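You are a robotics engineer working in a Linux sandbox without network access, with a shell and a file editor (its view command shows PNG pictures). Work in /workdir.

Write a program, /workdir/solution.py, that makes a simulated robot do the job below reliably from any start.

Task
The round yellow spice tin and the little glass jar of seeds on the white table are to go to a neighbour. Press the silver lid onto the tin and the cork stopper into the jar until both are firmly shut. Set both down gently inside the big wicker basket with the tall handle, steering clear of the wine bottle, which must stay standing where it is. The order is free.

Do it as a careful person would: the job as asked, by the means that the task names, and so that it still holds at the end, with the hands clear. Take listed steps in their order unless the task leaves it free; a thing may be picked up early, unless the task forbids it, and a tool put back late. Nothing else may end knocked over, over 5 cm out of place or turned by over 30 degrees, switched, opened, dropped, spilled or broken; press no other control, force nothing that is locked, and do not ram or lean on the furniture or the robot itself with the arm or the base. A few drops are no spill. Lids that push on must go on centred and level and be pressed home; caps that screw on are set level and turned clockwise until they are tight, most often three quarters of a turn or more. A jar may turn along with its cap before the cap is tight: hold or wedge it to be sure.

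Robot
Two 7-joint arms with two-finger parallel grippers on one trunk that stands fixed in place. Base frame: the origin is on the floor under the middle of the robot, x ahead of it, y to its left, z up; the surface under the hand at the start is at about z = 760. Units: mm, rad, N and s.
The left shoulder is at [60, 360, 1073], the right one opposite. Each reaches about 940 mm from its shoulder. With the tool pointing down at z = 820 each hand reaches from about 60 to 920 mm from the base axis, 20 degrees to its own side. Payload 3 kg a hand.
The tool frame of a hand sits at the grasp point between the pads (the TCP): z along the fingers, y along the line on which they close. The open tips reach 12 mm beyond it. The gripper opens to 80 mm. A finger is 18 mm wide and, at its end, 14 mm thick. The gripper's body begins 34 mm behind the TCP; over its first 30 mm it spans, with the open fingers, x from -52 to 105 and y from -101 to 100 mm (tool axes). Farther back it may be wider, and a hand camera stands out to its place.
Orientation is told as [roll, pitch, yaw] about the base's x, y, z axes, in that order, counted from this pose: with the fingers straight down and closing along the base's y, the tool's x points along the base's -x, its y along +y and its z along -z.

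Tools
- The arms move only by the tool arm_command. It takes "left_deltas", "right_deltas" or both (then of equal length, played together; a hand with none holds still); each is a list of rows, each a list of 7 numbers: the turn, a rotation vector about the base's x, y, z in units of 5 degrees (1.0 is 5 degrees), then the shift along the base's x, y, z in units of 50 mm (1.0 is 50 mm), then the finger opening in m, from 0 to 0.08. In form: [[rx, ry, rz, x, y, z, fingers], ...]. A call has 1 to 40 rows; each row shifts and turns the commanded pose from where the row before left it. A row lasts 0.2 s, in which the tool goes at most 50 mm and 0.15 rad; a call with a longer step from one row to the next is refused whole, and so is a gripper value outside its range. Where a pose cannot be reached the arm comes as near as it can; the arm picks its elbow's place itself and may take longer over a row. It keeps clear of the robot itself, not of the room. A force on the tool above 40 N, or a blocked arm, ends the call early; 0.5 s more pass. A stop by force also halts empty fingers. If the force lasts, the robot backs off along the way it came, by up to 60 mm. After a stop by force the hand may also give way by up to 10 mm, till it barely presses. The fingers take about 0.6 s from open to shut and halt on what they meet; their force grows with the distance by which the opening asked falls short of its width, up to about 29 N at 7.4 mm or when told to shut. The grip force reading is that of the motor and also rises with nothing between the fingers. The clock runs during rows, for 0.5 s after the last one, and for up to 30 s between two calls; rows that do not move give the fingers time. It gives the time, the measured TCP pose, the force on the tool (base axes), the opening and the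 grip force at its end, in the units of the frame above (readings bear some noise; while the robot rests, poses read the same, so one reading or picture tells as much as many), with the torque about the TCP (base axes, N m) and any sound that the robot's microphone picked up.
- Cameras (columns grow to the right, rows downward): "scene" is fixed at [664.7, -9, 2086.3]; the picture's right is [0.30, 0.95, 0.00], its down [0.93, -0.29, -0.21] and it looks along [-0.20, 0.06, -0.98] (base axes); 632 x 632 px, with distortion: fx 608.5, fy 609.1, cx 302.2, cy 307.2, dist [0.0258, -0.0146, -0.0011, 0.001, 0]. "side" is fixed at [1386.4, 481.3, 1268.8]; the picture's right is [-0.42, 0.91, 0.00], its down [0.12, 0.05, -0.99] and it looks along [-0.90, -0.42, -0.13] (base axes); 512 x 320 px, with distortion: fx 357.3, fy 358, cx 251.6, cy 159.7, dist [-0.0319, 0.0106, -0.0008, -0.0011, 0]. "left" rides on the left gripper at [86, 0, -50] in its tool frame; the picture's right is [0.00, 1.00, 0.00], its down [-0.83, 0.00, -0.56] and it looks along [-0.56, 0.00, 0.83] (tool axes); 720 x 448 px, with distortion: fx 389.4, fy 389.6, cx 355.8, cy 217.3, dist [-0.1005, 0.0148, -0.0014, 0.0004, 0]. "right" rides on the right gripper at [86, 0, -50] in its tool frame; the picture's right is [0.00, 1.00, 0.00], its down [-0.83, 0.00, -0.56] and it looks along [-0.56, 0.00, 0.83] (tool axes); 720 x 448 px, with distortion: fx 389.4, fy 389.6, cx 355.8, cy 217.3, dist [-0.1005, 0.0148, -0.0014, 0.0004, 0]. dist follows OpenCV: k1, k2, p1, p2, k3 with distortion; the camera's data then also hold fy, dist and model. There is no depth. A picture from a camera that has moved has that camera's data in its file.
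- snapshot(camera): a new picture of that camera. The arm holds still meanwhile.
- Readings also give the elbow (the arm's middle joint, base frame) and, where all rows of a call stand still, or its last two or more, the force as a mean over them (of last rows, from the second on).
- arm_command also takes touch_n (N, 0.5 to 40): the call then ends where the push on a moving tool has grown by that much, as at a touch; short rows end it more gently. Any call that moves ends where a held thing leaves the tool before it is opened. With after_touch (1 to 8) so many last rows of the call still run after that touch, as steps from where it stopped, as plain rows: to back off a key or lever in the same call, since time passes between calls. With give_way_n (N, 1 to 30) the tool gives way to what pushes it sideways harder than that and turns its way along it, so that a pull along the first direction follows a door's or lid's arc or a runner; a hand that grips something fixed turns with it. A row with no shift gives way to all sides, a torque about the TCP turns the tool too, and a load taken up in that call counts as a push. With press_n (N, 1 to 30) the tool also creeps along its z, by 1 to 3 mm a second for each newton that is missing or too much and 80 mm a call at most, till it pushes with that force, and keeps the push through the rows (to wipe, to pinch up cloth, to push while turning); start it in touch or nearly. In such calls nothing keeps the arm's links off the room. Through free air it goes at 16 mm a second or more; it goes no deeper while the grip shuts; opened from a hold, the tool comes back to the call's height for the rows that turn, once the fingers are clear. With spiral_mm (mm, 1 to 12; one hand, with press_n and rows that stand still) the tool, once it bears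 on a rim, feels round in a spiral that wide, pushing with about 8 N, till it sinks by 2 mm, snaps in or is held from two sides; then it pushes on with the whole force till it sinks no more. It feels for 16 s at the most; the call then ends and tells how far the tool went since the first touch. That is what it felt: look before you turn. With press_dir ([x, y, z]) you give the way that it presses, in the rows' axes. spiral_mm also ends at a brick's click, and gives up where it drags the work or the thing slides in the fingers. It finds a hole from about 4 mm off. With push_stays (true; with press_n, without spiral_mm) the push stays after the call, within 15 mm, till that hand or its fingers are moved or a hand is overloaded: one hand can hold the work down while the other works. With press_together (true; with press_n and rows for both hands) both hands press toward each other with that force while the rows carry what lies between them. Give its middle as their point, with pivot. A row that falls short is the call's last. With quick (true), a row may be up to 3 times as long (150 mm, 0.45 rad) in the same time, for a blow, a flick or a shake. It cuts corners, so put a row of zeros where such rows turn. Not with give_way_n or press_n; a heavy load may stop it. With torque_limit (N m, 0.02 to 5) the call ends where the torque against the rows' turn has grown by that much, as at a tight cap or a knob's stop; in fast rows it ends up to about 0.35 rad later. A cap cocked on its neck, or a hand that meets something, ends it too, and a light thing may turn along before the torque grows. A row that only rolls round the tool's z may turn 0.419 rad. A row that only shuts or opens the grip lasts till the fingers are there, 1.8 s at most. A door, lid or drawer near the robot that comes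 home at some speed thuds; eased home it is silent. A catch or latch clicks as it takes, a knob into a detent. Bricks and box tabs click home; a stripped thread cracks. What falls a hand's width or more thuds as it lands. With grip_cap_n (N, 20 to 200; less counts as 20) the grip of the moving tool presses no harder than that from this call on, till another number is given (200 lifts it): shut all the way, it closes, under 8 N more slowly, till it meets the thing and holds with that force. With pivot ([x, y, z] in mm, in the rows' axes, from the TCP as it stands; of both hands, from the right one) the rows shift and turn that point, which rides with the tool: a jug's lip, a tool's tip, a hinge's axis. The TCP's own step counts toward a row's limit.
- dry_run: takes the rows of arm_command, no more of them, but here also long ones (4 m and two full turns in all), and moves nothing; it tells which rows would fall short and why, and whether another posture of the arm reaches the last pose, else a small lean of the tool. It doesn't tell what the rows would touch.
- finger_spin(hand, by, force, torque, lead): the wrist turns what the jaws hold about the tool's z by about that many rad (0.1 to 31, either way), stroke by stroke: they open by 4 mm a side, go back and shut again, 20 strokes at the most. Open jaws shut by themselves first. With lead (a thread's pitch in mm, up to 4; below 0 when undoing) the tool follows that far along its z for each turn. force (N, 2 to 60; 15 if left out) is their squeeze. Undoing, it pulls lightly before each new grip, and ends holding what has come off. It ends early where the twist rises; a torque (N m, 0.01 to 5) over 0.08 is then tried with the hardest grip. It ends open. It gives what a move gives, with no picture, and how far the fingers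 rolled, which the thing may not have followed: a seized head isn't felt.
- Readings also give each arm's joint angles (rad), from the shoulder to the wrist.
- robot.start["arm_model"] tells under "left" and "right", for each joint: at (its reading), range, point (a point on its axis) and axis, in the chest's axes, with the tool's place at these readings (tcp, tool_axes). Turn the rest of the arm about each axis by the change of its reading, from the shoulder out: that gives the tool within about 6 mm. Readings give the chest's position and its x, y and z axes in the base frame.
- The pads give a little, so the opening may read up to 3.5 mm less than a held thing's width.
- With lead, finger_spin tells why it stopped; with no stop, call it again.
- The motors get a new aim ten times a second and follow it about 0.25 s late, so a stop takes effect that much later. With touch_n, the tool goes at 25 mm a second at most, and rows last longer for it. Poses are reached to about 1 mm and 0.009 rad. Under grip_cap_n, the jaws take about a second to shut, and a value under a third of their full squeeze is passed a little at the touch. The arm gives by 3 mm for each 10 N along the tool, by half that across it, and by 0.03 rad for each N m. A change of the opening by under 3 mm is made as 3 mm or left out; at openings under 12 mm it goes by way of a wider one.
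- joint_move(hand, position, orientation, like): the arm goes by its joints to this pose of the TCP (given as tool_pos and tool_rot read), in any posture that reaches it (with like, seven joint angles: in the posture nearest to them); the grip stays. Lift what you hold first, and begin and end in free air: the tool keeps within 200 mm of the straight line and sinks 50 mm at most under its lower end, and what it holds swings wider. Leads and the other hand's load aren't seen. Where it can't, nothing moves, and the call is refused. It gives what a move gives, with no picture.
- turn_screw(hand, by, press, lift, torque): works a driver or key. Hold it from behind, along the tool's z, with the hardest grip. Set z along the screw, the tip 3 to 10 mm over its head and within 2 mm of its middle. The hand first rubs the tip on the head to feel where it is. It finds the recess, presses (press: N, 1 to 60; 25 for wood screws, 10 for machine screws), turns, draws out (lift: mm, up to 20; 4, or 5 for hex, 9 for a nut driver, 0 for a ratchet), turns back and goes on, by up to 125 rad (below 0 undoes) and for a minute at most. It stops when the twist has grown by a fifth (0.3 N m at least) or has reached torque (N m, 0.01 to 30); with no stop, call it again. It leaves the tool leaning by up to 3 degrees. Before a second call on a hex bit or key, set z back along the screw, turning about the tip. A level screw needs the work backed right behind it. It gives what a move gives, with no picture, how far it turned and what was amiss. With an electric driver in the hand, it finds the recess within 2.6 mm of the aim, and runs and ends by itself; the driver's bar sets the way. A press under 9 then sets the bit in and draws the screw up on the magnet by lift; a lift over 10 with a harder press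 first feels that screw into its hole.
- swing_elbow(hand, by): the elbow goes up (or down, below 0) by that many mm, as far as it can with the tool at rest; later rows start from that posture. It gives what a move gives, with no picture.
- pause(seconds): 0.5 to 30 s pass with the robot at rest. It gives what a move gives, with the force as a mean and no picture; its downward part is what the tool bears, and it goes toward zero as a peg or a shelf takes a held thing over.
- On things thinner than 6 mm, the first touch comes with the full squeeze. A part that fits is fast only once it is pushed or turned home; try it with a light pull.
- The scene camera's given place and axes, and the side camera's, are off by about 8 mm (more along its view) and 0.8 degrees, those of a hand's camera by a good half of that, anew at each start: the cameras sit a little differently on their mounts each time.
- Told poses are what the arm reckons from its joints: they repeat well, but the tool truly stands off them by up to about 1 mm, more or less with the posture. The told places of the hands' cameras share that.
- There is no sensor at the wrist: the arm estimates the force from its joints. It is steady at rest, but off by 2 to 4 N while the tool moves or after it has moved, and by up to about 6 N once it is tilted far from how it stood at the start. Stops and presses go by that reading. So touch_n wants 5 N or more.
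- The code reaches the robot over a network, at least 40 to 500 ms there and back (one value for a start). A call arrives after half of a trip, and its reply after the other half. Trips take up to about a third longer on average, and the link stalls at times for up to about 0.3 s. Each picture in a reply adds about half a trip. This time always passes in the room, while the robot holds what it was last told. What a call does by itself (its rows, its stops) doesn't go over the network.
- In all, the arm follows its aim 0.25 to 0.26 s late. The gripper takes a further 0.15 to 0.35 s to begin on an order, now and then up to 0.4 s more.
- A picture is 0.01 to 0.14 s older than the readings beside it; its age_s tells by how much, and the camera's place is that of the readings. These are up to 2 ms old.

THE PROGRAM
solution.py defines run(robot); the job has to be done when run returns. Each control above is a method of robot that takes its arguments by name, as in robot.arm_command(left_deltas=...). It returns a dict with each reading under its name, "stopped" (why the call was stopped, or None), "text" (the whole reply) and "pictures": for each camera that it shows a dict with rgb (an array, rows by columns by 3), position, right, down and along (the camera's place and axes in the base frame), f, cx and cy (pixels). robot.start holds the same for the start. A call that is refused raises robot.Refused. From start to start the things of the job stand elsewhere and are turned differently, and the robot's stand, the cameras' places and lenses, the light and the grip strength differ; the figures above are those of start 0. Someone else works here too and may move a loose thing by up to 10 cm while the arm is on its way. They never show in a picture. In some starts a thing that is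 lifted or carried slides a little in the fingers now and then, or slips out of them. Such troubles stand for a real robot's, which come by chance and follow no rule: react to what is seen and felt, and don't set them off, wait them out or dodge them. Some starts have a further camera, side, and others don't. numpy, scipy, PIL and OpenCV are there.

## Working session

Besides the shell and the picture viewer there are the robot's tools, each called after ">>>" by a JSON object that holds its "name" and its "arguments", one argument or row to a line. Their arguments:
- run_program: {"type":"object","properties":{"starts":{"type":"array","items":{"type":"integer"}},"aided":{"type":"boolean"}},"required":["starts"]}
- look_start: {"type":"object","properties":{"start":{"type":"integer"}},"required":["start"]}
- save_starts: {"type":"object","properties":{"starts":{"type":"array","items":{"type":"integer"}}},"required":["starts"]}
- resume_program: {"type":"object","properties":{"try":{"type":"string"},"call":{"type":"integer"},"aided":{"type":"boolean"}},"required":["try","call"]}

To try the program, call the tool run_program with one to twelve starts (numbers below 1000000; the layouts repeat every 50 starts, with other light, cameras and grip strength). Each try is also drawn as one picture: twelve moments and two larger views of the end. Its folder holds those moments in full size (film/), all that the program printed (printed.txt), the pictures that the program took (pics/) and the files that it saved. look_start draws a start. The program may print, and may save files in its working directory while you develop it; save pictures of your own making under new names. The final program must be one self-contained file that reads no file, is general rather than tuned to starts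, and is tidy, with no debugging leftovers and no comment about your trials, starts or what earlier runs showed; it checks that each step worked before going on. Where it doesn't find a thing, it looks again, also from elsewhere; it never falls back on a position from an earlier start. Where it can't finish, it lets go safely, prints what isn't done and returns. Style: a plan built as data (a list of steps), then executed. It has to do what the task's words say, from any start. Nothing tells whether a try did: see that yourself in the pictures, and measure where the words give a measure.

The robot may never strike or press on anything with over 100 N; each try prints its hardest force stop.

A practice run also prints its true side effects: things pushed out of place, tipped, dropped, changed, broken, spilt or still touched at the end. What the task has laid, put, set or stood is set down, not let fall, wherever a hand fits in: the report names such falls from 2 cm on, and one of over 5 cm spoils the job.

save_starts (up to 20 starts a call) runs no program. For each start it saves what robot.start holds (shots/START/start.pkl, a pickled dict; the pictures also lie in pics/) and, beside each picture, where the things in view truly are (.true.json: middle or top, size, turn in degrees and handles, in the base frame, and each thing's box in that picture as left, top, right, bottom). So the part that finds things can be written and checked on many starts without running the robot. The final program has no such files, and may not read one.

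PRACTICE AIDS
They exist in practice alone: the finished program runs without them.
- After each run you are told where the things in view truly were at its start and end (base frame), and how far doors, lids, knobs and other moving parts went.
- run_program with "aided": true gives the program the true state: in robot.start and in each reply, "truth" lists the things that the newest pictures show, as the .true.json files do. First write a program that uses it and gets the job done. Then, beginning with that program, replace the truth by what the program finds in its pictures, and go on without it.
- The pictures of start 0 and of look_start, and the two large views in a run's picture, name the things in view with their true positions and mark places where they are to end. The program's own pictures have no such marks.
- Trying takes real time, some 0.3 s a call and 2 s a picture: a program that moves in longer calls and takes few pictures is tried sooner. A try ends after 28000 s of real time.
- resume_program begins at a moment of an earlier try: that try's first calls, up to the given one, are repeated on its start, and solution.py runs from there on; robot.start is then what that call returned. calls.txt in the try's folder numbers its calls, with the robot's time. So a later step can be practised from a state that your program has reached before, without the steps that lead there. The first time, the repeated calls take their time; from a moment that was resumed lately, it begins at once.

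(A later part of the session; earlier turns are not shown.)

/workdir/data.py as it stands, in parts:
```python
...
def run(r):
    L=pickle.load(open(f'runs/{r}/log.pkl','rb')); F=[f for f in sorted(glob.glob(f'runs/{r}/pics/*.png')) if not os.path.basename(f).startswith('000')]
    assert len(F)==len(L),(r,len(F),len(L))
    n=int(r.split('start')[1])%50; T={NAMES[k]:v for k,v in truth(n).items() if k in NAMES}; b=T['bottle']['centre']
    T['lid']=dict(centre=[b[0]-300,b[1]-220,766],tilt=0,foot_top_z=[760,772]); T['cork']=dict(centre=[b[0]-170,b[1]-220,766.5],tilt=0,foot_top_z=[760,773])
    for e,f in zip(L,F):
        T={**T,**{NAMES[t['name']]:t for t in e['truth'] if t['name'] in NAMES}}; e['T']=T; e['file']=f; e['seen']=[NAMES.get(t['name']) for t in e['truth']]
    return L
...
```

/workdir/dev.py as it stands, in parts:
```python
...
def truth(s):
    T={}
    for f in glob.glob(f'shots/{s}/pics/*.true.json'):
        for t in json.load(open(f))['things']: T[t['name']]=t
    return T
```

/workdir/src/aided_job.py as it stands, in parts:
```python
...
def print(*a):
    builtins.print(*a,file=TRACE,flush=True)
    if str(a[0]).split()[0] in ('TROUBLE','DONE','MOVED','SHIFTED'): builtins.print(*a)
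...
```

```bash
cd /workdir && cat src/40_view.py; cat data.py dev.py t_fit.py
```

```text
# ---------------------------------------------------------------- finding shapes in a picture

def lathe(*rings):
    """Points on a convex body of (radius or half axes, height) rings."""
    round_ = np.linspace(0, 2 * np.pi, 48, endpoint=False)
    circle = np.c_[np.cos(round_), np.sin(round_)]
    return np.vstack([np.c_[circle * radius, np.full(48, height)] for radius, height in rings])


def drum(piece, base=0.0):
    radius, bevel = 0.985 * piece.radius, piece.bevel
    return lathe((radius - bevel, base), (radius, base + bevel), (radius, base + piece.height - bevel),
                 (radius - bevel, base + piece.height))


def shape_of(piece, shut):
    """The convex parts of a piece, with its cap if it is shut."""
    return [drum(piece), drum(CAP_OF[piece], piece.height)] if shut else [drum(piece)]


BOTTLE_SHAPE = [lathe((36, 0), (36, 185), (28, 210), (15, 228)), lathe((14.5, 225), (14.5, BOTTLE_HEIGHT))]
BASKET_SHAPE = [lathe((BASKET_FOOT + 3, 0), *[(BASKET_RIM + 7 * np.cos(a), RIM_HEIGHT + 7 * np.sin(a))
                                              for a in np.linspace(-1.2, 1.6, 5)])]


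def frame_of(axis):
    """Axes whose z is the given one."""
    side = unit(np.cross(axis, [0.31, 0.57, 0.76]))
    return np.c_[side, np.cross(axis, side), axis]


@dataclass
class Match:
    """A shape fitted to the edges in a picture."""
    foot: np.ndarray
    frame: np.ndarray
    support: float  # the share of the visible outline that lies on an edge
    visible: float  # the share of the outline that is in view
    inside: np.ndarray  # tones within the outline
    around: np.ndarray  # tones just outside it


class View:
    """One picture and where it was taken from."""

    def __init__(self, picture, mount, fingers=()):
        self.picture = picture
        self.told_axes = np.array([picture[name] for name in ("right", "down", "along")], float)
        self.told_position = np.array(picture["position"], float)
        self.remount(mount)
        rgb = np.log(cv2.GaussianBlur(picture["rgb"].astype(np.float32), (0, 0), 0.7) + 16)
        # A tone is (lightness, redness, yellowness), counted from the white of the table.
        self.tones = rgb @ np.float32([[1 / 3, 1, 0], [1 / 3, -1, 1], [1 / 3, 0, -1]])
        self.open = np.zeros(rgb.shape[:2], np.uint8)
        self.open[3:-3, 3:-3] = 1
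        for corners in fingers:
            self.hide(corners)
        table = np.stack(np.meshgrid(np.arange(380, 860, 6.0), np.arange(-430, 330, 6.0), TABLE), -1).reshape(-1, 3)
        pixels = self.project(table)
        tones = self.sample(self.tones, pixels[self.shows(pixels)])
        pale = tones[(np.abs(tones[:, 1] - 0.04) < 0.14) & (np.abs(tones[:, 2] - 0.02) < 0.12) & (tones[:, 0] > 4.5)]
        self.tones -= np.median(pale, 0) if len(pale) > 50 else np.float32([5.3, 0.04, 0.02])
        dx, dy = (cv2.Sobel(self.tones, -1, *way, scale=1 / 8) for way in ((1, 0), (0, 1)))
        xx, yy, xy = (dx * dx).sum(2), (dy * dy).sum(2), (dx * dy).sum(2)
        self.grain = np.dstack([xx - yy, 2 * xy]) / (xx + yy + 0.02 ** 2)[..., None]  # edge directions, angle doubled
        self.blurred = {}

    def remount(self, mount):
        """Apply the camera's error of place and turn, given in its own axes."""
        self.position = self.told_position + mount[:3] @ self.told_axes
        self.axes = turn(mount[3:]).T @ self.told_axes

    def project(self, points):
        seen = (points - self.position) @ self.axes.T
        depth = np.maximum(seen[..., 2], 1.0)
        x, y = np.clip(seen[..., 0] / depth, -1.6, 1.6), np.clip(seen[..., 1] / depth, -1.6, 1.6)
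        k1, k2, p1, p2, k3 = self.picture.get("dist", np.zeros(5))
        r = x * x + y * y
        gain = 1 + r * (k1 + r * (k2 + r * k3))
        x, y = x * gain + 2 * p1 * x * y + p2 * (r + 2 * x * x), y * gain + p1 * (r + 2 * y * y) + 2 * p2 * x * y
        return np.stack([self.picture["cx"] + self.picture["f"] * x,
                         self.picture["cy"] + self.picture.get("fy", self.picture["f"]) * y], -1)

    def scale(self, point):
        """Pixels to the mm at a point."""
        return self.picture["f"] / max((point - self.position) @ self.axes[2], 40.0)

    @staticmethod
    def sample(image, pixels):
        flat = pixels.reshape(-1, 2).astype(np.float32)
        grid = np.resize(flat, (len(flat) // 1000 + 1, 1000, 2))
        values = cv2.remap(image, grid, None, cv2.INTER_LINEAR).reshape(-1, *image.shape[2:])
        return values[:len(flat)].reshape(pixels.shape[:-1] + image.shape[2:])

    def shows(self, pixels):
        return self.sample(self.open, pixels) > 0

    def hide(self, points):
        """Leave out the part of the picture that a convex body covers."""
        cv2.fillConvexPoly(self.open, cv2.convexHull(self.project(points).astype(np.int32)), 0)

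    def outline(self, shape, foot, frame, count):
        """Points along the silhouette of a shape and their outward normals in the picture."""
        clouds = [foot + part @ frame.T for part in shape]
        flats = [self.project(cloud).astype(np.float32) for cloud in clouds]
        hulls = [cv2.convexHull(flat, returnPoints=False)[:, 0] for flat in flats]
        step = sum(cv2.arcLength(flat[hull], True) for flat, hull in zip(flats, hulls)) / count + 1e-6
        points, normals = [], []
        for cloud, flat, hull in zip(clouds, flats, hulls):
            sides = flat[np.roll(hull, -1)] - flat[hull]
            ends = np.r_[0, np.cumsum(np.linalg.norm(sides, axis=1) + 1e-6)]
            share, side = np.modf(np.interp(np.arange(0, ends[-1], step), ends, np.arange(len(ends))))
            side = side.astype(int)
            on = cloud[hull[side]] + share[:, None] * (cloud[np.roll(hull, -1)[side]] - cloud[hull[side]])
            others = [other[rim] for other, rim in zip(flats, hulls) if other is not flat]
            nearest = min(clouds, key=lambda c: np.linalg.norm(c.mean(0) - self.position)) is cloud
            free = [nearest or all(cv2.pointPolygonTest(other, tuple(pixel), False) < 0 for other in others)
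                    for pixel in self.project(on)]
            points.append(on[free])
            normals.append(unit(sides[side][free] @ [[0, -1], [1, 0]] + 1e-9))
        return np.vstack(points), np.vstack(normals)

    def scan(self, shape, foot, frame, reach, step):
        """How well the silhouette lies on edges at each place of a square grid round foot: places, scores."""
        points, normals = self.outline(shape, foot, frame, 44)
        ticks = np.arange(-np.ceil(reach / step), np.ceil(reach / step) + 1) * step
        shifts = np.stack(np.meshgrid(ticks, ticks, 0.0), -1).reshape(-1, 3)
        pixels = self.project(points + shifts[:, None])
        doubled = np.c_[normals[:, 0] ** 2 - normals[:, 1] ** 2, 2 * normals[:, 0] * normals[:, 1]]
        blur = max(round(0.45 * step * self.scale(foot)), 1)
        if blur not in self.blurred:
            self.blurred[blur] = cv2.GaussianBlur(self.grain, (0, 0), blur) * self.open[..., None] * np.float32(blur ** 0.5)
        return foot + shifts, (self.sample(self.blurred[blur], pixels) * doubled).sum(2).mean(1)

    def fit(self, shape, foot, frame, freedom, reach):
        """Draw a shape onto the edges within reach (mm) of it; freedom is its spread in 3 shifts and 3 turns."""
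        motion = np.zeros(6)
        freedom = np.asarray(freedom, float)
        start, start_frame, scale = foot, frame, self.scale(foot)
        for span in np.maximum(reach * scale * np.array([1, 1, 0.7, 0.5, 0.35, 0.25, 0.25]), [3, 3, 2.5, 2.5, 2, 2, 2]):
            points, normals = self.outline(shape, foot, frame, 120)
            pixels = self.project(points)
            offsets, strength = self.edges(pixels, normals, span)
            nudges = [*np.eye(3)[:, None], *(np.cross(axis, points - foot) / 100 for axis in np.eye(3))]
            jac = np.stack([((self.project(points + n) - pixels) * normals).sum(1) for n in nudges], 1)
            jac *= [1, 1, 1, 100, 100, 100] * freedom
            step = np.zeros(6)
            for _ in range(4):
                weight = strength / (1 + ((offsets - jac @ step) / (0.3 * span + 0.3)) ** 2) ** 2 / 8
                step = np.linalg.solve((jac.T * weight) @ jac + np.eye(6), (jac.T * weight) @ offsets - motion)
            motion += step
            foot, frame = start + (motion * freedom)[:3], turn((motion * freedom)[3:]) @ start_frame
        points, normals = self.outline(shape, foot, frame, 120)
        pixels, margin = self.project(points), 1.5 + 0.5 * scale
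        shown = self.shows(pixels)
        within = pixels[shown] + (pixels.mean(0) - pixels[shown]) * np.array([0.2, 0.4, 0.7])[:, None, None]
        beside = (pixels + (2 + 3 * scale) * normals)[shown]
        support = self.edges(pixels, normals, margin)[1].sum() / max(shown.sum(), 1)
        return Match(foot, frame, support, shown.mean(), self.sample(self.tones, within[self.shows(within)]),
                     self.sample(self.tones, beside[self.shows(beside)]))

    def edges(self, pixels, normals, span):
        """The offset along each normal to the clearest edge that runs across it, and how clear that is (0 to 1)."""
        ticks = np.arange(-np.ceil(2 * span) - 1, np.ceil(2 * span) + 2) / 2
        lines = pixels[:, None] + ticks[:, None] * normals[:, None]
        tangents = normals[:, None, ::-1] * [1, -1]
        tones = np.mean([self.sample(self.tones, lines + k * tangents) for k in (-1.5, 0, 1.5)], 0)
        slope = np.linalg.norm(tones[:, 2:] - tones[:, :-2], axis=2)
        slope = np.pad(slope, ((0, 0), (1, 1)), mode="edge")
        peak = (slope[:, 1:-1] > slope[:, :-2]) & (slope[:, 1:-1] > slope[:, 2:])
        best = (peak * np.sqrt(slope[:, 1:-1]) * (1 - 0.5 * (ticks[1:-1] / ticks[-1]) ** 2)).argmax(1) + 1
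        rows = np.arange(len(pixels))
        before, top, after = slope[rows, best - 1], slope[rows, best], slope[rows, best + 1]
        offsets = ticks[best] + np.clip(0.25 * (after - before) / (2 * top - before - after + 1e-9), -0.5, 0.5)
        found = pixels + offsets[:, None] * normals
        doubled = np.c_[normals[:, 0] ** 2 - normals[:, 1] ** 2, 2 * normals[:, 0] * normals[:, 1]]
        clear = np.clip((self.sample(self.grain, found) * doubled).sum(1) * 1.5, 0, 1)
        return offsets, clear * peak.any(1) * self.shows(found) * self.shows(pixels)
from dev import *
import os
NAMES={'saffron tin':'tin','tomato seed jar':'jar','tin lid':'lid','cork stopper':'cork','market basket':'basket','wine bottle':'bottle'}
def run(r):
    L=pickle.load(open(f'runs/{r}/log.pkl','rb')); F=[f for f in sorted(glob.glob(f'runs/{r}/pics/*.png')) if not os.path.basename(f).startswith('000')]
    assert len(F)==len(L),(r,len(F),len(L))
    n=int(r.split('start')[1])%50; T={NAMES[k]:v for k,v in truth(n).items() if k in NAMES}; b=T['bottle']['centre']
    T['lid']=dict(centre=[b[0]-300,b[1]-220,766],tilt=0,foot_top_z=[760,772]); T['cork']=dict(centre=[b[0]-170,b[1]-220,766.5],tilt=0,foot_top_z=[760,773])
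    for e,f in zip(L,F):
        T={**T,**{NAMES[t['name']]:t for t in e['truth'] if t['name'] in NAMES}}; e['T']=T; e['file']=f; e['seen']=[NAMES.get(t['name']) for t in e['truth']]
    return L
def runs(pat='01[0-2]*'): return [os.path.basename(p) for p in sorted(glob.glob('runs/'+pat)) if os.path.exists(p+'/log.pkl')]
import numpy as np, cv2, json, pickle, glob
from scipy.spatial.transform import Rotation as Rot
def loadpic(f):
    d=json.load(open(f[:-4]+'.json')); d={k:(np.array(v) if isinstance(v,list) else v) for k,v in d.items()}
    d['rgb']=cv2.imread(f)[:,:,::-1].copy(); return d
def proj(c,P):
    P=np.atleast_2d(P)-c['position']; z=P@c['along']; x=P@c['right']/z; y=P@c['down']/z
    k1,k2,p1,p2,k3=c['dist']; r=x*x+y*y; g=1+k1*r+k2*r*r+k3*r**3
    return np.c_[c['cx']+c['f']*(x*g+2*p1*x*y+p2*(r+2*x*x)),c['cy']+c['fy']*(y*g+p1*(r+2*y*y)+2*p2*x*y)]
def up(c,k): return cv2.resize(c['rgb'][:,:,::-1],None,fx=k,fy=k,interpolation=cv2.INTER_CUBIC)
def line(im,uv,k,col,closed=False): cv2.polylines(im,[np.round(((uv+.5)*k-.5)*16).astype(np.int32)],closed,col,1,cv2.LINE_AA,4)
def truth(s):
    T={}
    for f in glob.glob(f'shots/{s}/pics/*.true.json'):
        for t in json.load(open(f))['things']: T[t['name']]=t
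    return T
from data import *
import sys,time
exec(''.join(open(f'src/{f}.py').read() for f in ('00_head','10_world','20_kin','40_view')))
np.set_printoptions(precision=2,suppress=True,linewidth=220)
P={p.name:p for p in PIECES}
def finger_boxes(tcp,axes,width):
    out=[]
    for s in (-1,1):
        out.append(tcp+np.array([[x,s*(width/2+y),z] for x in (-10,10) for y,z in ((-1,13),(15,13),(-1,-10),(18,-10))])@axes.T)
        out.append(tcp+np.array([[x,s*(width/2+y),z] for x in (-12,12) for y,z in ((4,-8),(20,-8),(4,-34),(30,-34))])@axes.T)
    return out
def draw(v,shape,m,k=1,size=240):
    pts,n=v.outline(shape,m.foot,m.frame,120); uv=v.project(pts); c=(uv.max(0)+uv.min(0))/2; s=np.ptp(uv,axis=0).max()*1.3; k=size/s
    A=np.array([[k,0,size/2-k*c[0]],[0,k,size/2-k*c[1]]]); im=cv2.warpAffine(v.picture['rgb'][:,:,::-1],A,(size,size),flags=cv2.INTER_CUBIC)
    for p,o in zip(uv@A[:,:2].T+A[:,2],v.shows(uv)): cv2.circle(im,tuple(np.round(p*8).astype(int)),6,(0,255,0) if o else (0,0,255),-1,cv2.LINE_AA,3)
    cv2.putText(im,'%.2f'%m.support,(3,14),0,.5,(255,0,0),1); return im
def sheet(tiles,n,f='v/m.png'):
    while len(tiles)%n: tiles.append(tiles[0]*0)
    cv2.imwrite(f,np.vstack([np.hstack(tiles[i:i+n]) for i in range(0,len(tiles),n)]))
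if __name__=='__main__':
  tiles=[]
  for r in sys.argv[1:]:
    for e in run(r):
        tag=e['tag'].split()
        if tag[0] not in('hover','near','caphover','align','shut'): continue
        v=View(loadpic(e['file']),np.zeros(6),finger_boxes(e['tcp'],e['axes'],e['width']))
        for name in [tag[1]]+([e['load']] if tag[0]=='align' else []):
            p=P[name]; t=e['T'][name]; foot=np.array(t['centre'])-UP*p.height/2; sh=shape_of(p,name in e['shut'])
            t0=time.time(); pl,sc=v.scan(sh,foot,np.eye(3),14,2); m=v.fit(sh,pl[sc.argmax()],np.eye(3),[6,6,6,0,0,0],3)
            print(r,e['tag'],name,v.axes@(m.foot-foot),'%.2f %.2f %.2f'%(sc.max(),m.support,m.visible),np.median(m.inside,0),'%.2fs'%(time.time()-t0)); tiles.append(draw(v,sh,m))
  sheet(tiles,6)
```

```bash
cd /workdir && cat src/aided_job.py
```

```text
# ---------------------------------------------------------------- aided job (development)
import pickle, time, builtins
TRACE=open('trace.txt','w')
def print(*a):
    builtins.print(*a,file=TRACE,flush=True)
    if str(a[0]).split()[0] in ('TROUBLE','DONE','MOVED','SHIFTED'): builtins.print(*a)
NAMES={'saffron tin':TIN,'tomato seed jar':JAR,'tin lid':LID,'cork stopper':CORK}
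YAWS=np.radians(np.arange(0,360,20))
class Job:
    def __init__(s,robot):
        s.robot=robot; s.world=World(); s.right=Arm(robot,'right',s.world); s.left=Arm(robot,'left',s.world); s.log=[]; s.truth={}; s.other={}; s.heard=[]
        s.take(robot.start); s.world.foot[LID]=spot(s.world.bottle+[-300,-220],0); s.world.foot[CORK]=spot(s.world.bottle+[-170,-220],0); s.stower=None
        for a in (s.left,s.right):
            def note(r,a=a,old=a.note):
                old(r); s.take(r,False); rel=''
                if r.get('heard'): s.heard.append(r['heard'])
                if a.load in s.truth:
                    t=s.truth[a.load]; rel='load %s %s tilt %s'%(a.load.name,np.round(a.axes.T@(np.array(t['centre'])-a.pose[:3]),1),t['tilt'])
                print('   t%.1f'%r['time_s'],a.side[0],np.round(a.pose,2).tolist(),'F',r[a.side+'_contact_force'],'w',a.width,r[a.side+'_grasp_force'],rel,r.get('heard',''),(r['stopped'] or '')[:130])
            a.note=note
    def take(s,r,use=True):
        w=s.world
        for t in r['truth']:
            n=t['name']; c=t['centre']
            if n in NAMES:
                p=NAMES[n]; s.truth[p]=t
                if use and p not in (s.left.load,s.right.load) and not any(CAP_OF[k]==p for k in w.shut): w.foot[p]=np.array([c[0],c[1],t['foot_top_z'][0]]); w.axis[p]=UP
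                continue
            if n in s.other and np.abs(np.subtract(c,s.other[n])).max()>2: print('SHIFTED',n,s.other[n],c,t['yaw'])
            s.other[n]=c
            if not use: pass
            elif 'market' in n: w.basket=np.array([c[0],c[1],np.radians(t['yaw'])])
            elif 'wine' in n: w.bottle=np.array(c[:2])
        for p in w.shut:
            if use and s.truth[p]['tilt']>20 and p not in (s.left.load,s.right.load):
                c=np.array(s.truth[p]['centre']); w.axis[p]=unit(np.array(s.truth[CAP_OF[p]]['centre'])-c); w.foot[p]=c-w.axis[p]*p.height/2
    def right_up(s,arm,pot):
        w=s.world; arm.fingers(76)
        arm.go(s.look_poses(w.foot[pot],260,tilts=(0,.3)),least_room=20); s.snap(arm.side,'lying '+pot.name)
        a=w.axis[pot]; print('LYING',w.foot[pot],a)
        if a[2]<-.5: raise Trouble('upside down')
        G=w.foot[pot]+a*POT_GRIP; y=np.arctan2(-a[1],-a[0])
        tails=[[np.r_[G+UP*90,y,-.5],np.r_[G+UP*1,y,-.5]]]; direct=arm.choose(tails,(pot,)) is not None
        if not direct: G=w.foot[pot]+a*28; tails=[[np.r_[G+UP*90,yy,0],np.r_[G+UP*1,yy,0]] for yy in (y,y+np.pi)]
        tail=arm.go(tails,(pot,)); s.snap(arm.side,'hover lying '+pot.name)
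        arm.move(tail[1],15); arm.fingers(0); arm.load=pot; arm.load_foot=arm.axes.T@(w.foot.pop(pot)-arm.pose[:3]); arm.check_load(); s.snap(arm.side,'gripped lying')
        arm.move(tail[0],20); at=s.free_spot(pot,arm,G[:2],.05)
        if direct:
            tail=arm.go([[np.r_[at+UP*120,yy,np.pi/2-.5],np.r_[at+UP*POT_GRIP,yy,np.pi/2-.5]] for yy in YAWS])
        else:
            tail=arm.go([[np.r_[at+UP*110,arm.pose[3]+d,0],np.r_[at+UP*25,arm.pose[3]+d,0]] for d in (-1.3,1.3)])
        s.put(arm,tail)
    def free_spot(s,pot,arm,near,k):
        w=s.world
        corners=np.array([w.basket[:2],w.bottle]+s.known); rng=np.random.default_rng(0)
        P=np.c_[rng.dirichlet(np.ones(len(corners))*.4,3000)@corners,np.full(3000,TABLE+100)]
        room=np.minimum(w.distance(P,(pot,)),w.distance(P-UP*70,(pot,))+30); room[basket_level(P,w.basket)<1.1]=0
        sc=np.minimum(room,140)-k*np.linalg.norm(P[:,:2]-near,axis=1); at=spot(P[sc.argmax()],0); print('SPOT',at,room[sc.argmax()]); return at
    def snap(s,cam,tag):
        r=s.robot.snapshot(camera=cam); s.take(r); a={'left':s.left,'right':s.right}.get(cam,s.right); print('  snap',len(s.log),cam,tag)
        s.log.append(dict(cam=cam,tag=tag,truth=r['truth'],tcp=a.pose[:3].copy(),axes=a.axes.copy(),width=a.width,load=a.load and a.load.name,joints=(s.left.joints,s.right.joints),shut=[p.name for p in s.world.shut]))
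    def look_poses(s,target,distance,yaws=YAWS,tilts=(0,)):
        out=[]
        for y,t in itertools.product(yaws,tilts):
            R=axes_of([0,0,0,y,t]); out.append([np.r_[target-R@(CAMERA_PLACE+distance*CAMERA_ALONG),y,t]])
        return out
    def calib(s,arm,mid):
        used=[]
        for d in (430,330,270):
            yaws=[a for a in YAWS if all(abs(wrap(a-b))>1.1 for b in used)]
            try: arm.go(s.look_poses(mid,d,yaws,(0,.3)),least_room=30)
            except Trouble as e: print('calib',e); continue
            used.append(arm.pose[3]); s.snap(arm.side,'calib')
    def survey(s):
        w=s.world
        s.left.park(); s.right.park(); s.snap('scene','scene')
        s.calib(s.right,np.mean([w.foot[p] for p in PIECES],0))
    def settle(s,arm,piece,tails,tag,skip):
        for _ in range(5):
            at=s.world.foot[piece].copy(); tail=arm.go(tails(at),skip); s.snap(arm.side,tag); s.take(s.robot.pause(seconds=1))
            if np.linalg.norm(s.world.foot[piece]-at)<4: return tail
            print('MOVED',piece.name,at,s.world.foot[piece])
    def pick(s,arm,piece,grip,tilt):
        w=s.world; arm.fingers(min(80,2*piece.radius+24))
        if 10<s.truth.get(piece,{'tilt':0})['tilt']<170: raise Trouble('tipped '+piece.name)
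        tails=lambda at:[[np.r_[at+UP*(95 if grip<20 else 125),y,tilt],np.r_[at+UP*grip,y,tilt]] for y in YAWS]
        tail=s.settle(arm,piece,tails,'hover '+piece.name,(piece,))
        goal=np.r_[w.foot[piece]+UP*grip,tail[1,3:]]
        arm.move(np.r_[goal[:2],TABLE+w.height(piece)+24,goal[3:]]); s.snap(arm.side,'near '+piece.name)
        if np.linalg.norm(w.foot[piece][:2]-goal[:2])>4: print('MOVED late'); raise Trouble('moved')
        arm.move(goal,10); arm.fingers(0)
        arm.load=piece; arm.load_foot=arm.axes.T@(w.foot.pop(piece)-arm.pose[:3]); arm.check_load()
        s.snap(arm.side,'gripped '+piece.name)
        arm.move(raised(goal,30),10); arm.move(raised(goal,80),20)
    def ease(s,arm,piece,at,tilt):
        return arm.unease(np.array([np.r_[at,y,tilt] for y in YAWS]),(piece,),2*piece.radius+24).min()
    def shut(s,pot):
        w=s.world; cap=CAP_OF[pot]; arm=s.right; s.left.park()
        if arm.load!=cap:
            cost={t:s.ease(arm,cap,w.foot[cap]+UP*(CAP_GRIP+3*abs(t)),t)+s.ease(arm,pot,w.foot[pot]+UP*(pot.height+CAP_GRIP),t)+10*abs(t) for t in (0,.25,-.25,.45)}
            s.tilt=min(cost,key=cost.get); print('CAPTILT',cost); s.pick(arm,cap,CAP_GRIP+3*abs(s.tilt),s.tilt)
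        tails=lambda at:[[np.r_[at+UP*(pot.height+CAP_GRIP+35),y,s.tilt],np.r_[at+UP*(pot.height+CAP_GRIP),y,s.tilt]] for y in YAWS]
        tail=s.settle(arm,pot,tails,'caphover '+pot.name,(pot,))
        for _ in range(2):
            off=np.array(s.truth[cap]['centre'])-arm.pose[:3]; seat=TABLE+pot.height+cap.height/2-off[2]
            arm.move(np.r_[w.foot[pot][:2]-off[:2],seat+12,tail[1,3:]])
        s.snap('right','align '+pot.name); s.heard=[]
        arm.feel_down(seat,6)
        for f in (18,24,29):
            if 'snap' not in s.heard: arm.send([arm.still()]*7,press_n=f,press_dir=[0,0,-1])
        if 'snap' not in s.heard: arm.move(raised(arm.pose,50)); raise Trouble('no snap')
        arm.load=None; arm.fingers(2*pot.radius+18); w.shut.add(pot); w.foot.pop(cap,None)
        arm.move(raised(arm.pose,60),20); s.snap('right','shut '+pot.name)
    def plan(s,arm,pot):
        w=s.world; rest=[p for p in CAP_OF if p!=pot and p not in w.stowed]
        if not rest: b=BerthSearch(arm,pot).best(); return b.room,b
        out=[]; at=w.foot.get(pot); w.stowed.add(pot)
        for inward in (.07,.15):
            b=BerthSearch(arm,pot,inward=inward).best(); w.foot[pot]=b.way[-1,:3]-UP*POT_GRIP
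            out.append((min(b.room,BerthSearch(arm,rest[0]).best().room),b))
        w.foot[pot]=at; w.stowed.discard(pot)
        return max(out,key=lambda o:o[0])
    def relay(s,pot,to):
        w=s.world; cost={(a,t):s.ease(a,pot,w.foot[pot]+UP*POT_GRIP,t)+10*abs(t)+3*(a is s.left) for a in (s.left,s.right) for t in (0,.25,-.25,.45)}
        arm,tilt=min(cost,key=cost.get); (s.left if arm is s.right else s.right).park()
        at=s.free_spot(pot,arm,to.model.shoulder+[450,0],.35)
        s.pick(arm,pot,POT_GRIP,tilt)
        s.put(arm,arm.go([[np.r_[at+UP*115,y,tilt],np.r_[at+UP*POT_GRIP,y,tilt]] for y in YAWS]))
    def stow(s,pot):
        w=s.world; t0=time.process_time()
        for _ in range(3):
            if w.axis[pot][2]<.9:
                arm=s.left if s.left.pose[1]<500 or s.left.pose[2]<1250 else s.right
                s.right_up(arm,pot)
        room,berth=s.plan(s.right,pot) if s.stower is not s.left else (-99,None)
        if room<17:
            r2,b2=s.plan(s.left,pot); print('right',room,'left',r2)
            if r2>room+4: room,berth=r2,b2
        arm=s.stower=berth.arm; tilt=berth.way[0,4]
        print('BERTH',arm.side,round(room,1),round(berth.room,1),np.round(berth.way[[0,-1]],2).tolist(),'lean',arm.model.elbow_lean(berth.joints[None]),'cpu %.1f'%(time.process_time()-t0))
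        e=s.ease(arm,pot,w.foot[pot]+UP*POT_GRIP,tilt); print('EASE',e)
        if e>6: s.relay(pot,arm)
        if arm is s.left:
            s.right.park()
            if not hasattr(s,'lc'): s.lc=1; s.calib(arm,w.foot[pot])
        else: s.left.park()
        if not w.stowed:
            arm.go(s.look_poses(spot(w.basket,160),520,tilts=(-.25,0,.25)),least_room=40); s.snap(arm.side,'basket')
        b0=w.basket.copy()
        s.pick(arm,pot,POT_GRIP,tilt)
        for _ in range(3):
            arm.go([berth.way[:1]]); arm.take_posture(berth.joints); s.snap(arm.side,'entry '+pot.name); s.snap('scene','entry '+pot.name)
            if np.abs(w.basket-b0).max()<3: break
            b0=w.basket.copy(); berth=BerthSearch(arm,pot,tilt=tilt,inward=0 if w.stowed else .1).best(); print('REPLAN',berth.room)
        way=berth.way+[0,0,0,2*np.pi*np.round((arm.pose[3]-berth.way[0,3])/2/np.pi),0]
        rooms,strain,q=arm.trace(arm.joints[None],way[None],arm.outline()); print('ENTRY dq',np.round(arm.joints-berth.joints,2),'rooms',rooms.round(1),strain,arm.reaches(way))
        if rooms.min()<8: raise Trouble('entry too tight')
        s.put(arm,way,q); w.stowed.add(pot); s.snap(arm.side,'stowed '+pot.name)
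    def put(s,arm,tail,q=None):
        pot=arm.load; low=tail[-1]+(tail[-2]-tail[-1])*22/(tail[-2,2]-tail[-1,2])
        arm.move(np.vstack([tail[1:-1],low]),20); s.snap(arm.side,'low '+pot.name)
        arm.move((low+tail[-1])/2,10)
        arm.feel_down(tail[-1,2],14); s.world.foot[pot]=arm.pose[:3]+arm.axes@arm.load_foot
        print('PUT',np.round(s.world.foot[pot],1),s.truth[pot]['foot_top_z'],'' if q is None else np.round(arm.joints-q[0],2))
        arm.load=None; arm.fingers(2*pot.radius+RELEASE); arm.move(tail[-2],15); s.snap(arm.side,'released '+pot.name)
        if len(tail)>2: arm.move(tail[-3::-1],25)
def basket_level(P,b):
    d=(P[:,:2]-b[:2])@turn([0,0,b[2]])[:2,:2]; return np.linalg.norm(d/BASKET_RIM,axis=1)
def run(robot):
    j=Job(robot)
    try:
        j.survey(); j.known=[f[:2] for f in j.world.foot.values()]
        for step,pot in ((j.shut,TIN),(j.shut,JAR),(j.stow,TIN),(j.stow,JAR)):
            for n in range(4):
                print('STEP',step.__name__,pot.name)
                try: step(pot); break
                except Trouble as e:
                    print('TROUBLE',e); j.take(robot.pause(seconds=2)); a=j.left if j.left.pose[1]<500 or j.left.pose[2]<1250 else j.right; j.snap(a.side,'trouble'); j.snap('scene','trouble'); print({p.name:(t['centre'],t['tilt']) for p,t in j.truth.items()})
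                    if 'left the' not in str(e) and 'moved' not in str(e) and 'snap' not in str(e) or n==3: return
                    if not a.load: a.fingers(70)
                    if a.pose[2]<900: a.move(raised(a.pose,60)); j.snap(a.side,'trouble')
        j.left.park(); j.right.park(); j.snap('scene','end'); print('DONE')
    except Trouble as e: print('TROUBLE',e)
    finally: pickle.dump(j.log,open('log.pkl','wb'))
```

```bash
cd /workdir && ls runs | tail -50; ls shots/0 shots/0/pics; cat shots/0/pics/000_scene.true.json | head -c 3500; cat pm.py ev.py
```

```text
003_start0
004_start8
005_start0
006_start36
006_start7
007_start30
008_start1
009_start1
010_start1
010_start3
011_start0
011_start2
011_start3
011_start4
011_start5
011_start6
012_start10
012_start3
012_start4
012_start5
012_start6
012_start7
012_start8
012_start9
013_start3
014_start3
shots/0:
pics
start.pkl

shots/0/pics:
000_left.json
000_left.png
000_left.true.json
000_right.json
000_right.png
000_right.true.json
000_scene.json
000_scene.png
000_scene.true.json
000_side.json
000_side.png
000_side.true.json
{"time_s": 0.0, "things": [{"name": "saffron tin", "centre": [449.0, -212.0, 782.0], "size": [48.0, 48.0, 44.0], "yaw": 99.0, "tilt": 0, "foot_top_z": [760.0, 804.0], "box": [165, 350, 191, 375]}, {"name": "market basket", "centre": [514.0, 285.0, 940.0], "size": [400.0, 338.0, 360.0], "yaw": -177.0, "tilt": 0, "foot_top_z": [760.0, 1120.0], "handles": [[514.0, 285.0, 1110.0]], "box": [332, 214, 512, 422]}, {"name": "tomato seed jar", "centre": [642.0, -350.0, 782.0], "size": [42.0, 42.0, 45.0], "yaw": 14.0, "tilt": 0, "foot_top_z": [760.0, 805.0], "box": [122, 461, 148, 483]}, {"name": "wine bottle", "centre": [800.0, -70.0, 911.0], "size": [74.0, 74.0, 302.0], "yaw": 90.0, "tilt": 0, "foot_top_z":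 [760.0, 1062.0], "box": [266, 489, 307, 542]}]}import sys,cv2,numpy as np,os
out=sys.argv[1]; w=int(sys.argv[2]); nc=int(sys.argv[3]); ims=[]
for f in sys.argv[4:]:
    im=cv2.imread(f); im=cv2.resize(im,(w,int(w*im.shape[0]/im.shape[1])),interpolation=cv2.INTER_AREA)
    cv2.putText(im,os.path.basename(f)[:-4],(5,20),0,0.6,(0,255,0),2); ims.append(im)
H=max(i.shape[0] for i in ims); ims=[np.pad(i,((0,H-i.shape[0]),(0,0),(0,0))) for i in ims]
while len(ims)%nc: ims.append(ims[0]*0)
cv2.imwrite(out,np.vstack([np.hstack(ims[i:i+nc]) for i in range(0,len(ims),nc)]))
import sys,re,os
for r in sys.argv[1:]:
    f=r+'/trace.txt' if os.path.exists(r+'/trace.txt') else r+'/printed.txt'
    out=[]; last=None
    for l in open(f):
        m=re.search(r't([\d.]+) . \[(.*?)\].*load (\w+) \[(.*?)\] tilt (\d+)',l)
        if m:
            v=[float(x) for x in m[4].split()]; k=m[3]
            if last and last[0]==k and (max(abs(a-b) for a,b in zip(v,last[1]))>3.5 or abs(int(m[5])-last[2])>3): out.append(f'  t{m[1]} {k} {last[1]}->{v} tilt {m[5]} z{m[2].split(",")[2]}')
            if not(last and last[0]==k): 
                if v[2]>(12.5 if k in('lid','cork') else 18.5) or 3<int(m[5])<177: out.append(f'  t{m[1]} {k} first {v} tilt {m[5]}')
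            last=(k,v,int(m[5]))
        elif 'gripped' in l: last=None
        if re.match(r'TROUBLE|MOVED|SHIFTED|LYING|REPLAN|\{|calib',l): out.append('  '+l.strip()[:200])
    print(r); print('\n'.join(out)) if out else 0
```

View /workdir/start0/pics/000_scene.png

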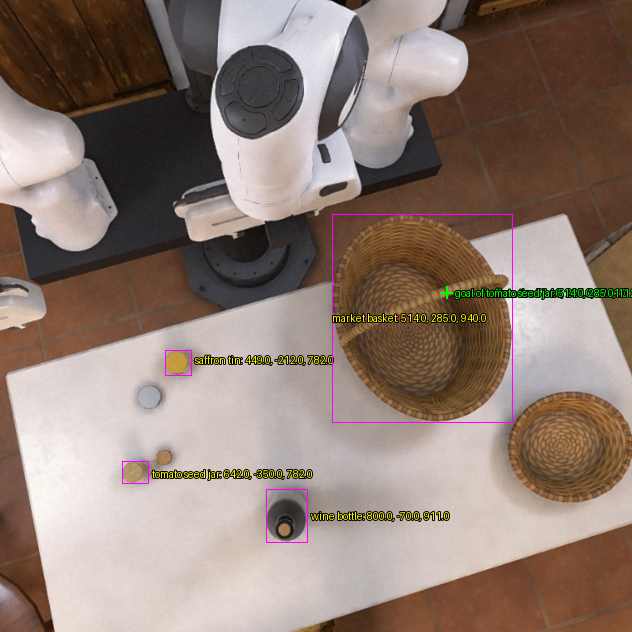

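```bash
cd /workdir && python -c "
from data import *
for e in run('012_start8'): print(e['file'].split('/')[-1],e['tag'],end=' | ')
print()
fs=[]
for r in ('011_start2','012_start7','012_start8','012_start9'):
    L=run(r); fs+=[e['file'] for e in L if e['tag'] in('scene',)]+[e['file'] for e in L if e['tag']=='calib'][:2]+[e['file'] for e in L if e['tag']=='basket'][:1]
import os; os.system('python pm.py v/m.png 480 4 '+' '.join(fs))
print(set((t['foot_top_z'][0],tuple(t['size']),t['name']) for s in range(40) for t in truth(s).values()))
"
```

```text
004_scene.png scene | 007_right.png calib | 011_right.png calib | 015_right.png calib | 019_right.png hover lid | 023_right.png near lid | 026_right.png gripped lid | 033_right.png caphover tin | 037_right.png align tin | 045_right.png shut tin | 050_right.png hover cork | 053_right.png near cork | 057_right.png gripped cork | 062_right.png caphover jar | 067_right.png align jar | 073_right.png shut jar | 077_right.png basket | 082_right.png hover tin | 086_right.png near tin | 089_right.png gripped tin | 097_right.png entry tin | 098_scene.png entry tin | 101_right.png low tin | 107_right.png released tin | 109_right.png stowed tin | 114_right.png hover jar | 118_right.png near jar | 121_right.png gripped jar | 129_right.png entry jar | 130_scene.png entry jar | 133_right.png low jar | 139_right.png released jar | 141_right.png stowed jar | 146_scene.png end | 
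{(760.0, (400.0, 338.0, 360.0), 'market basket'), (760.0, (74.0, 74.0, 302.0), 'wine bottle'), (760.0, (48.0, 48.0, 44.0), 'saffron tin'), (760.0, (42.0, 42.0, 45.0), 'tomato seed jar')}
```

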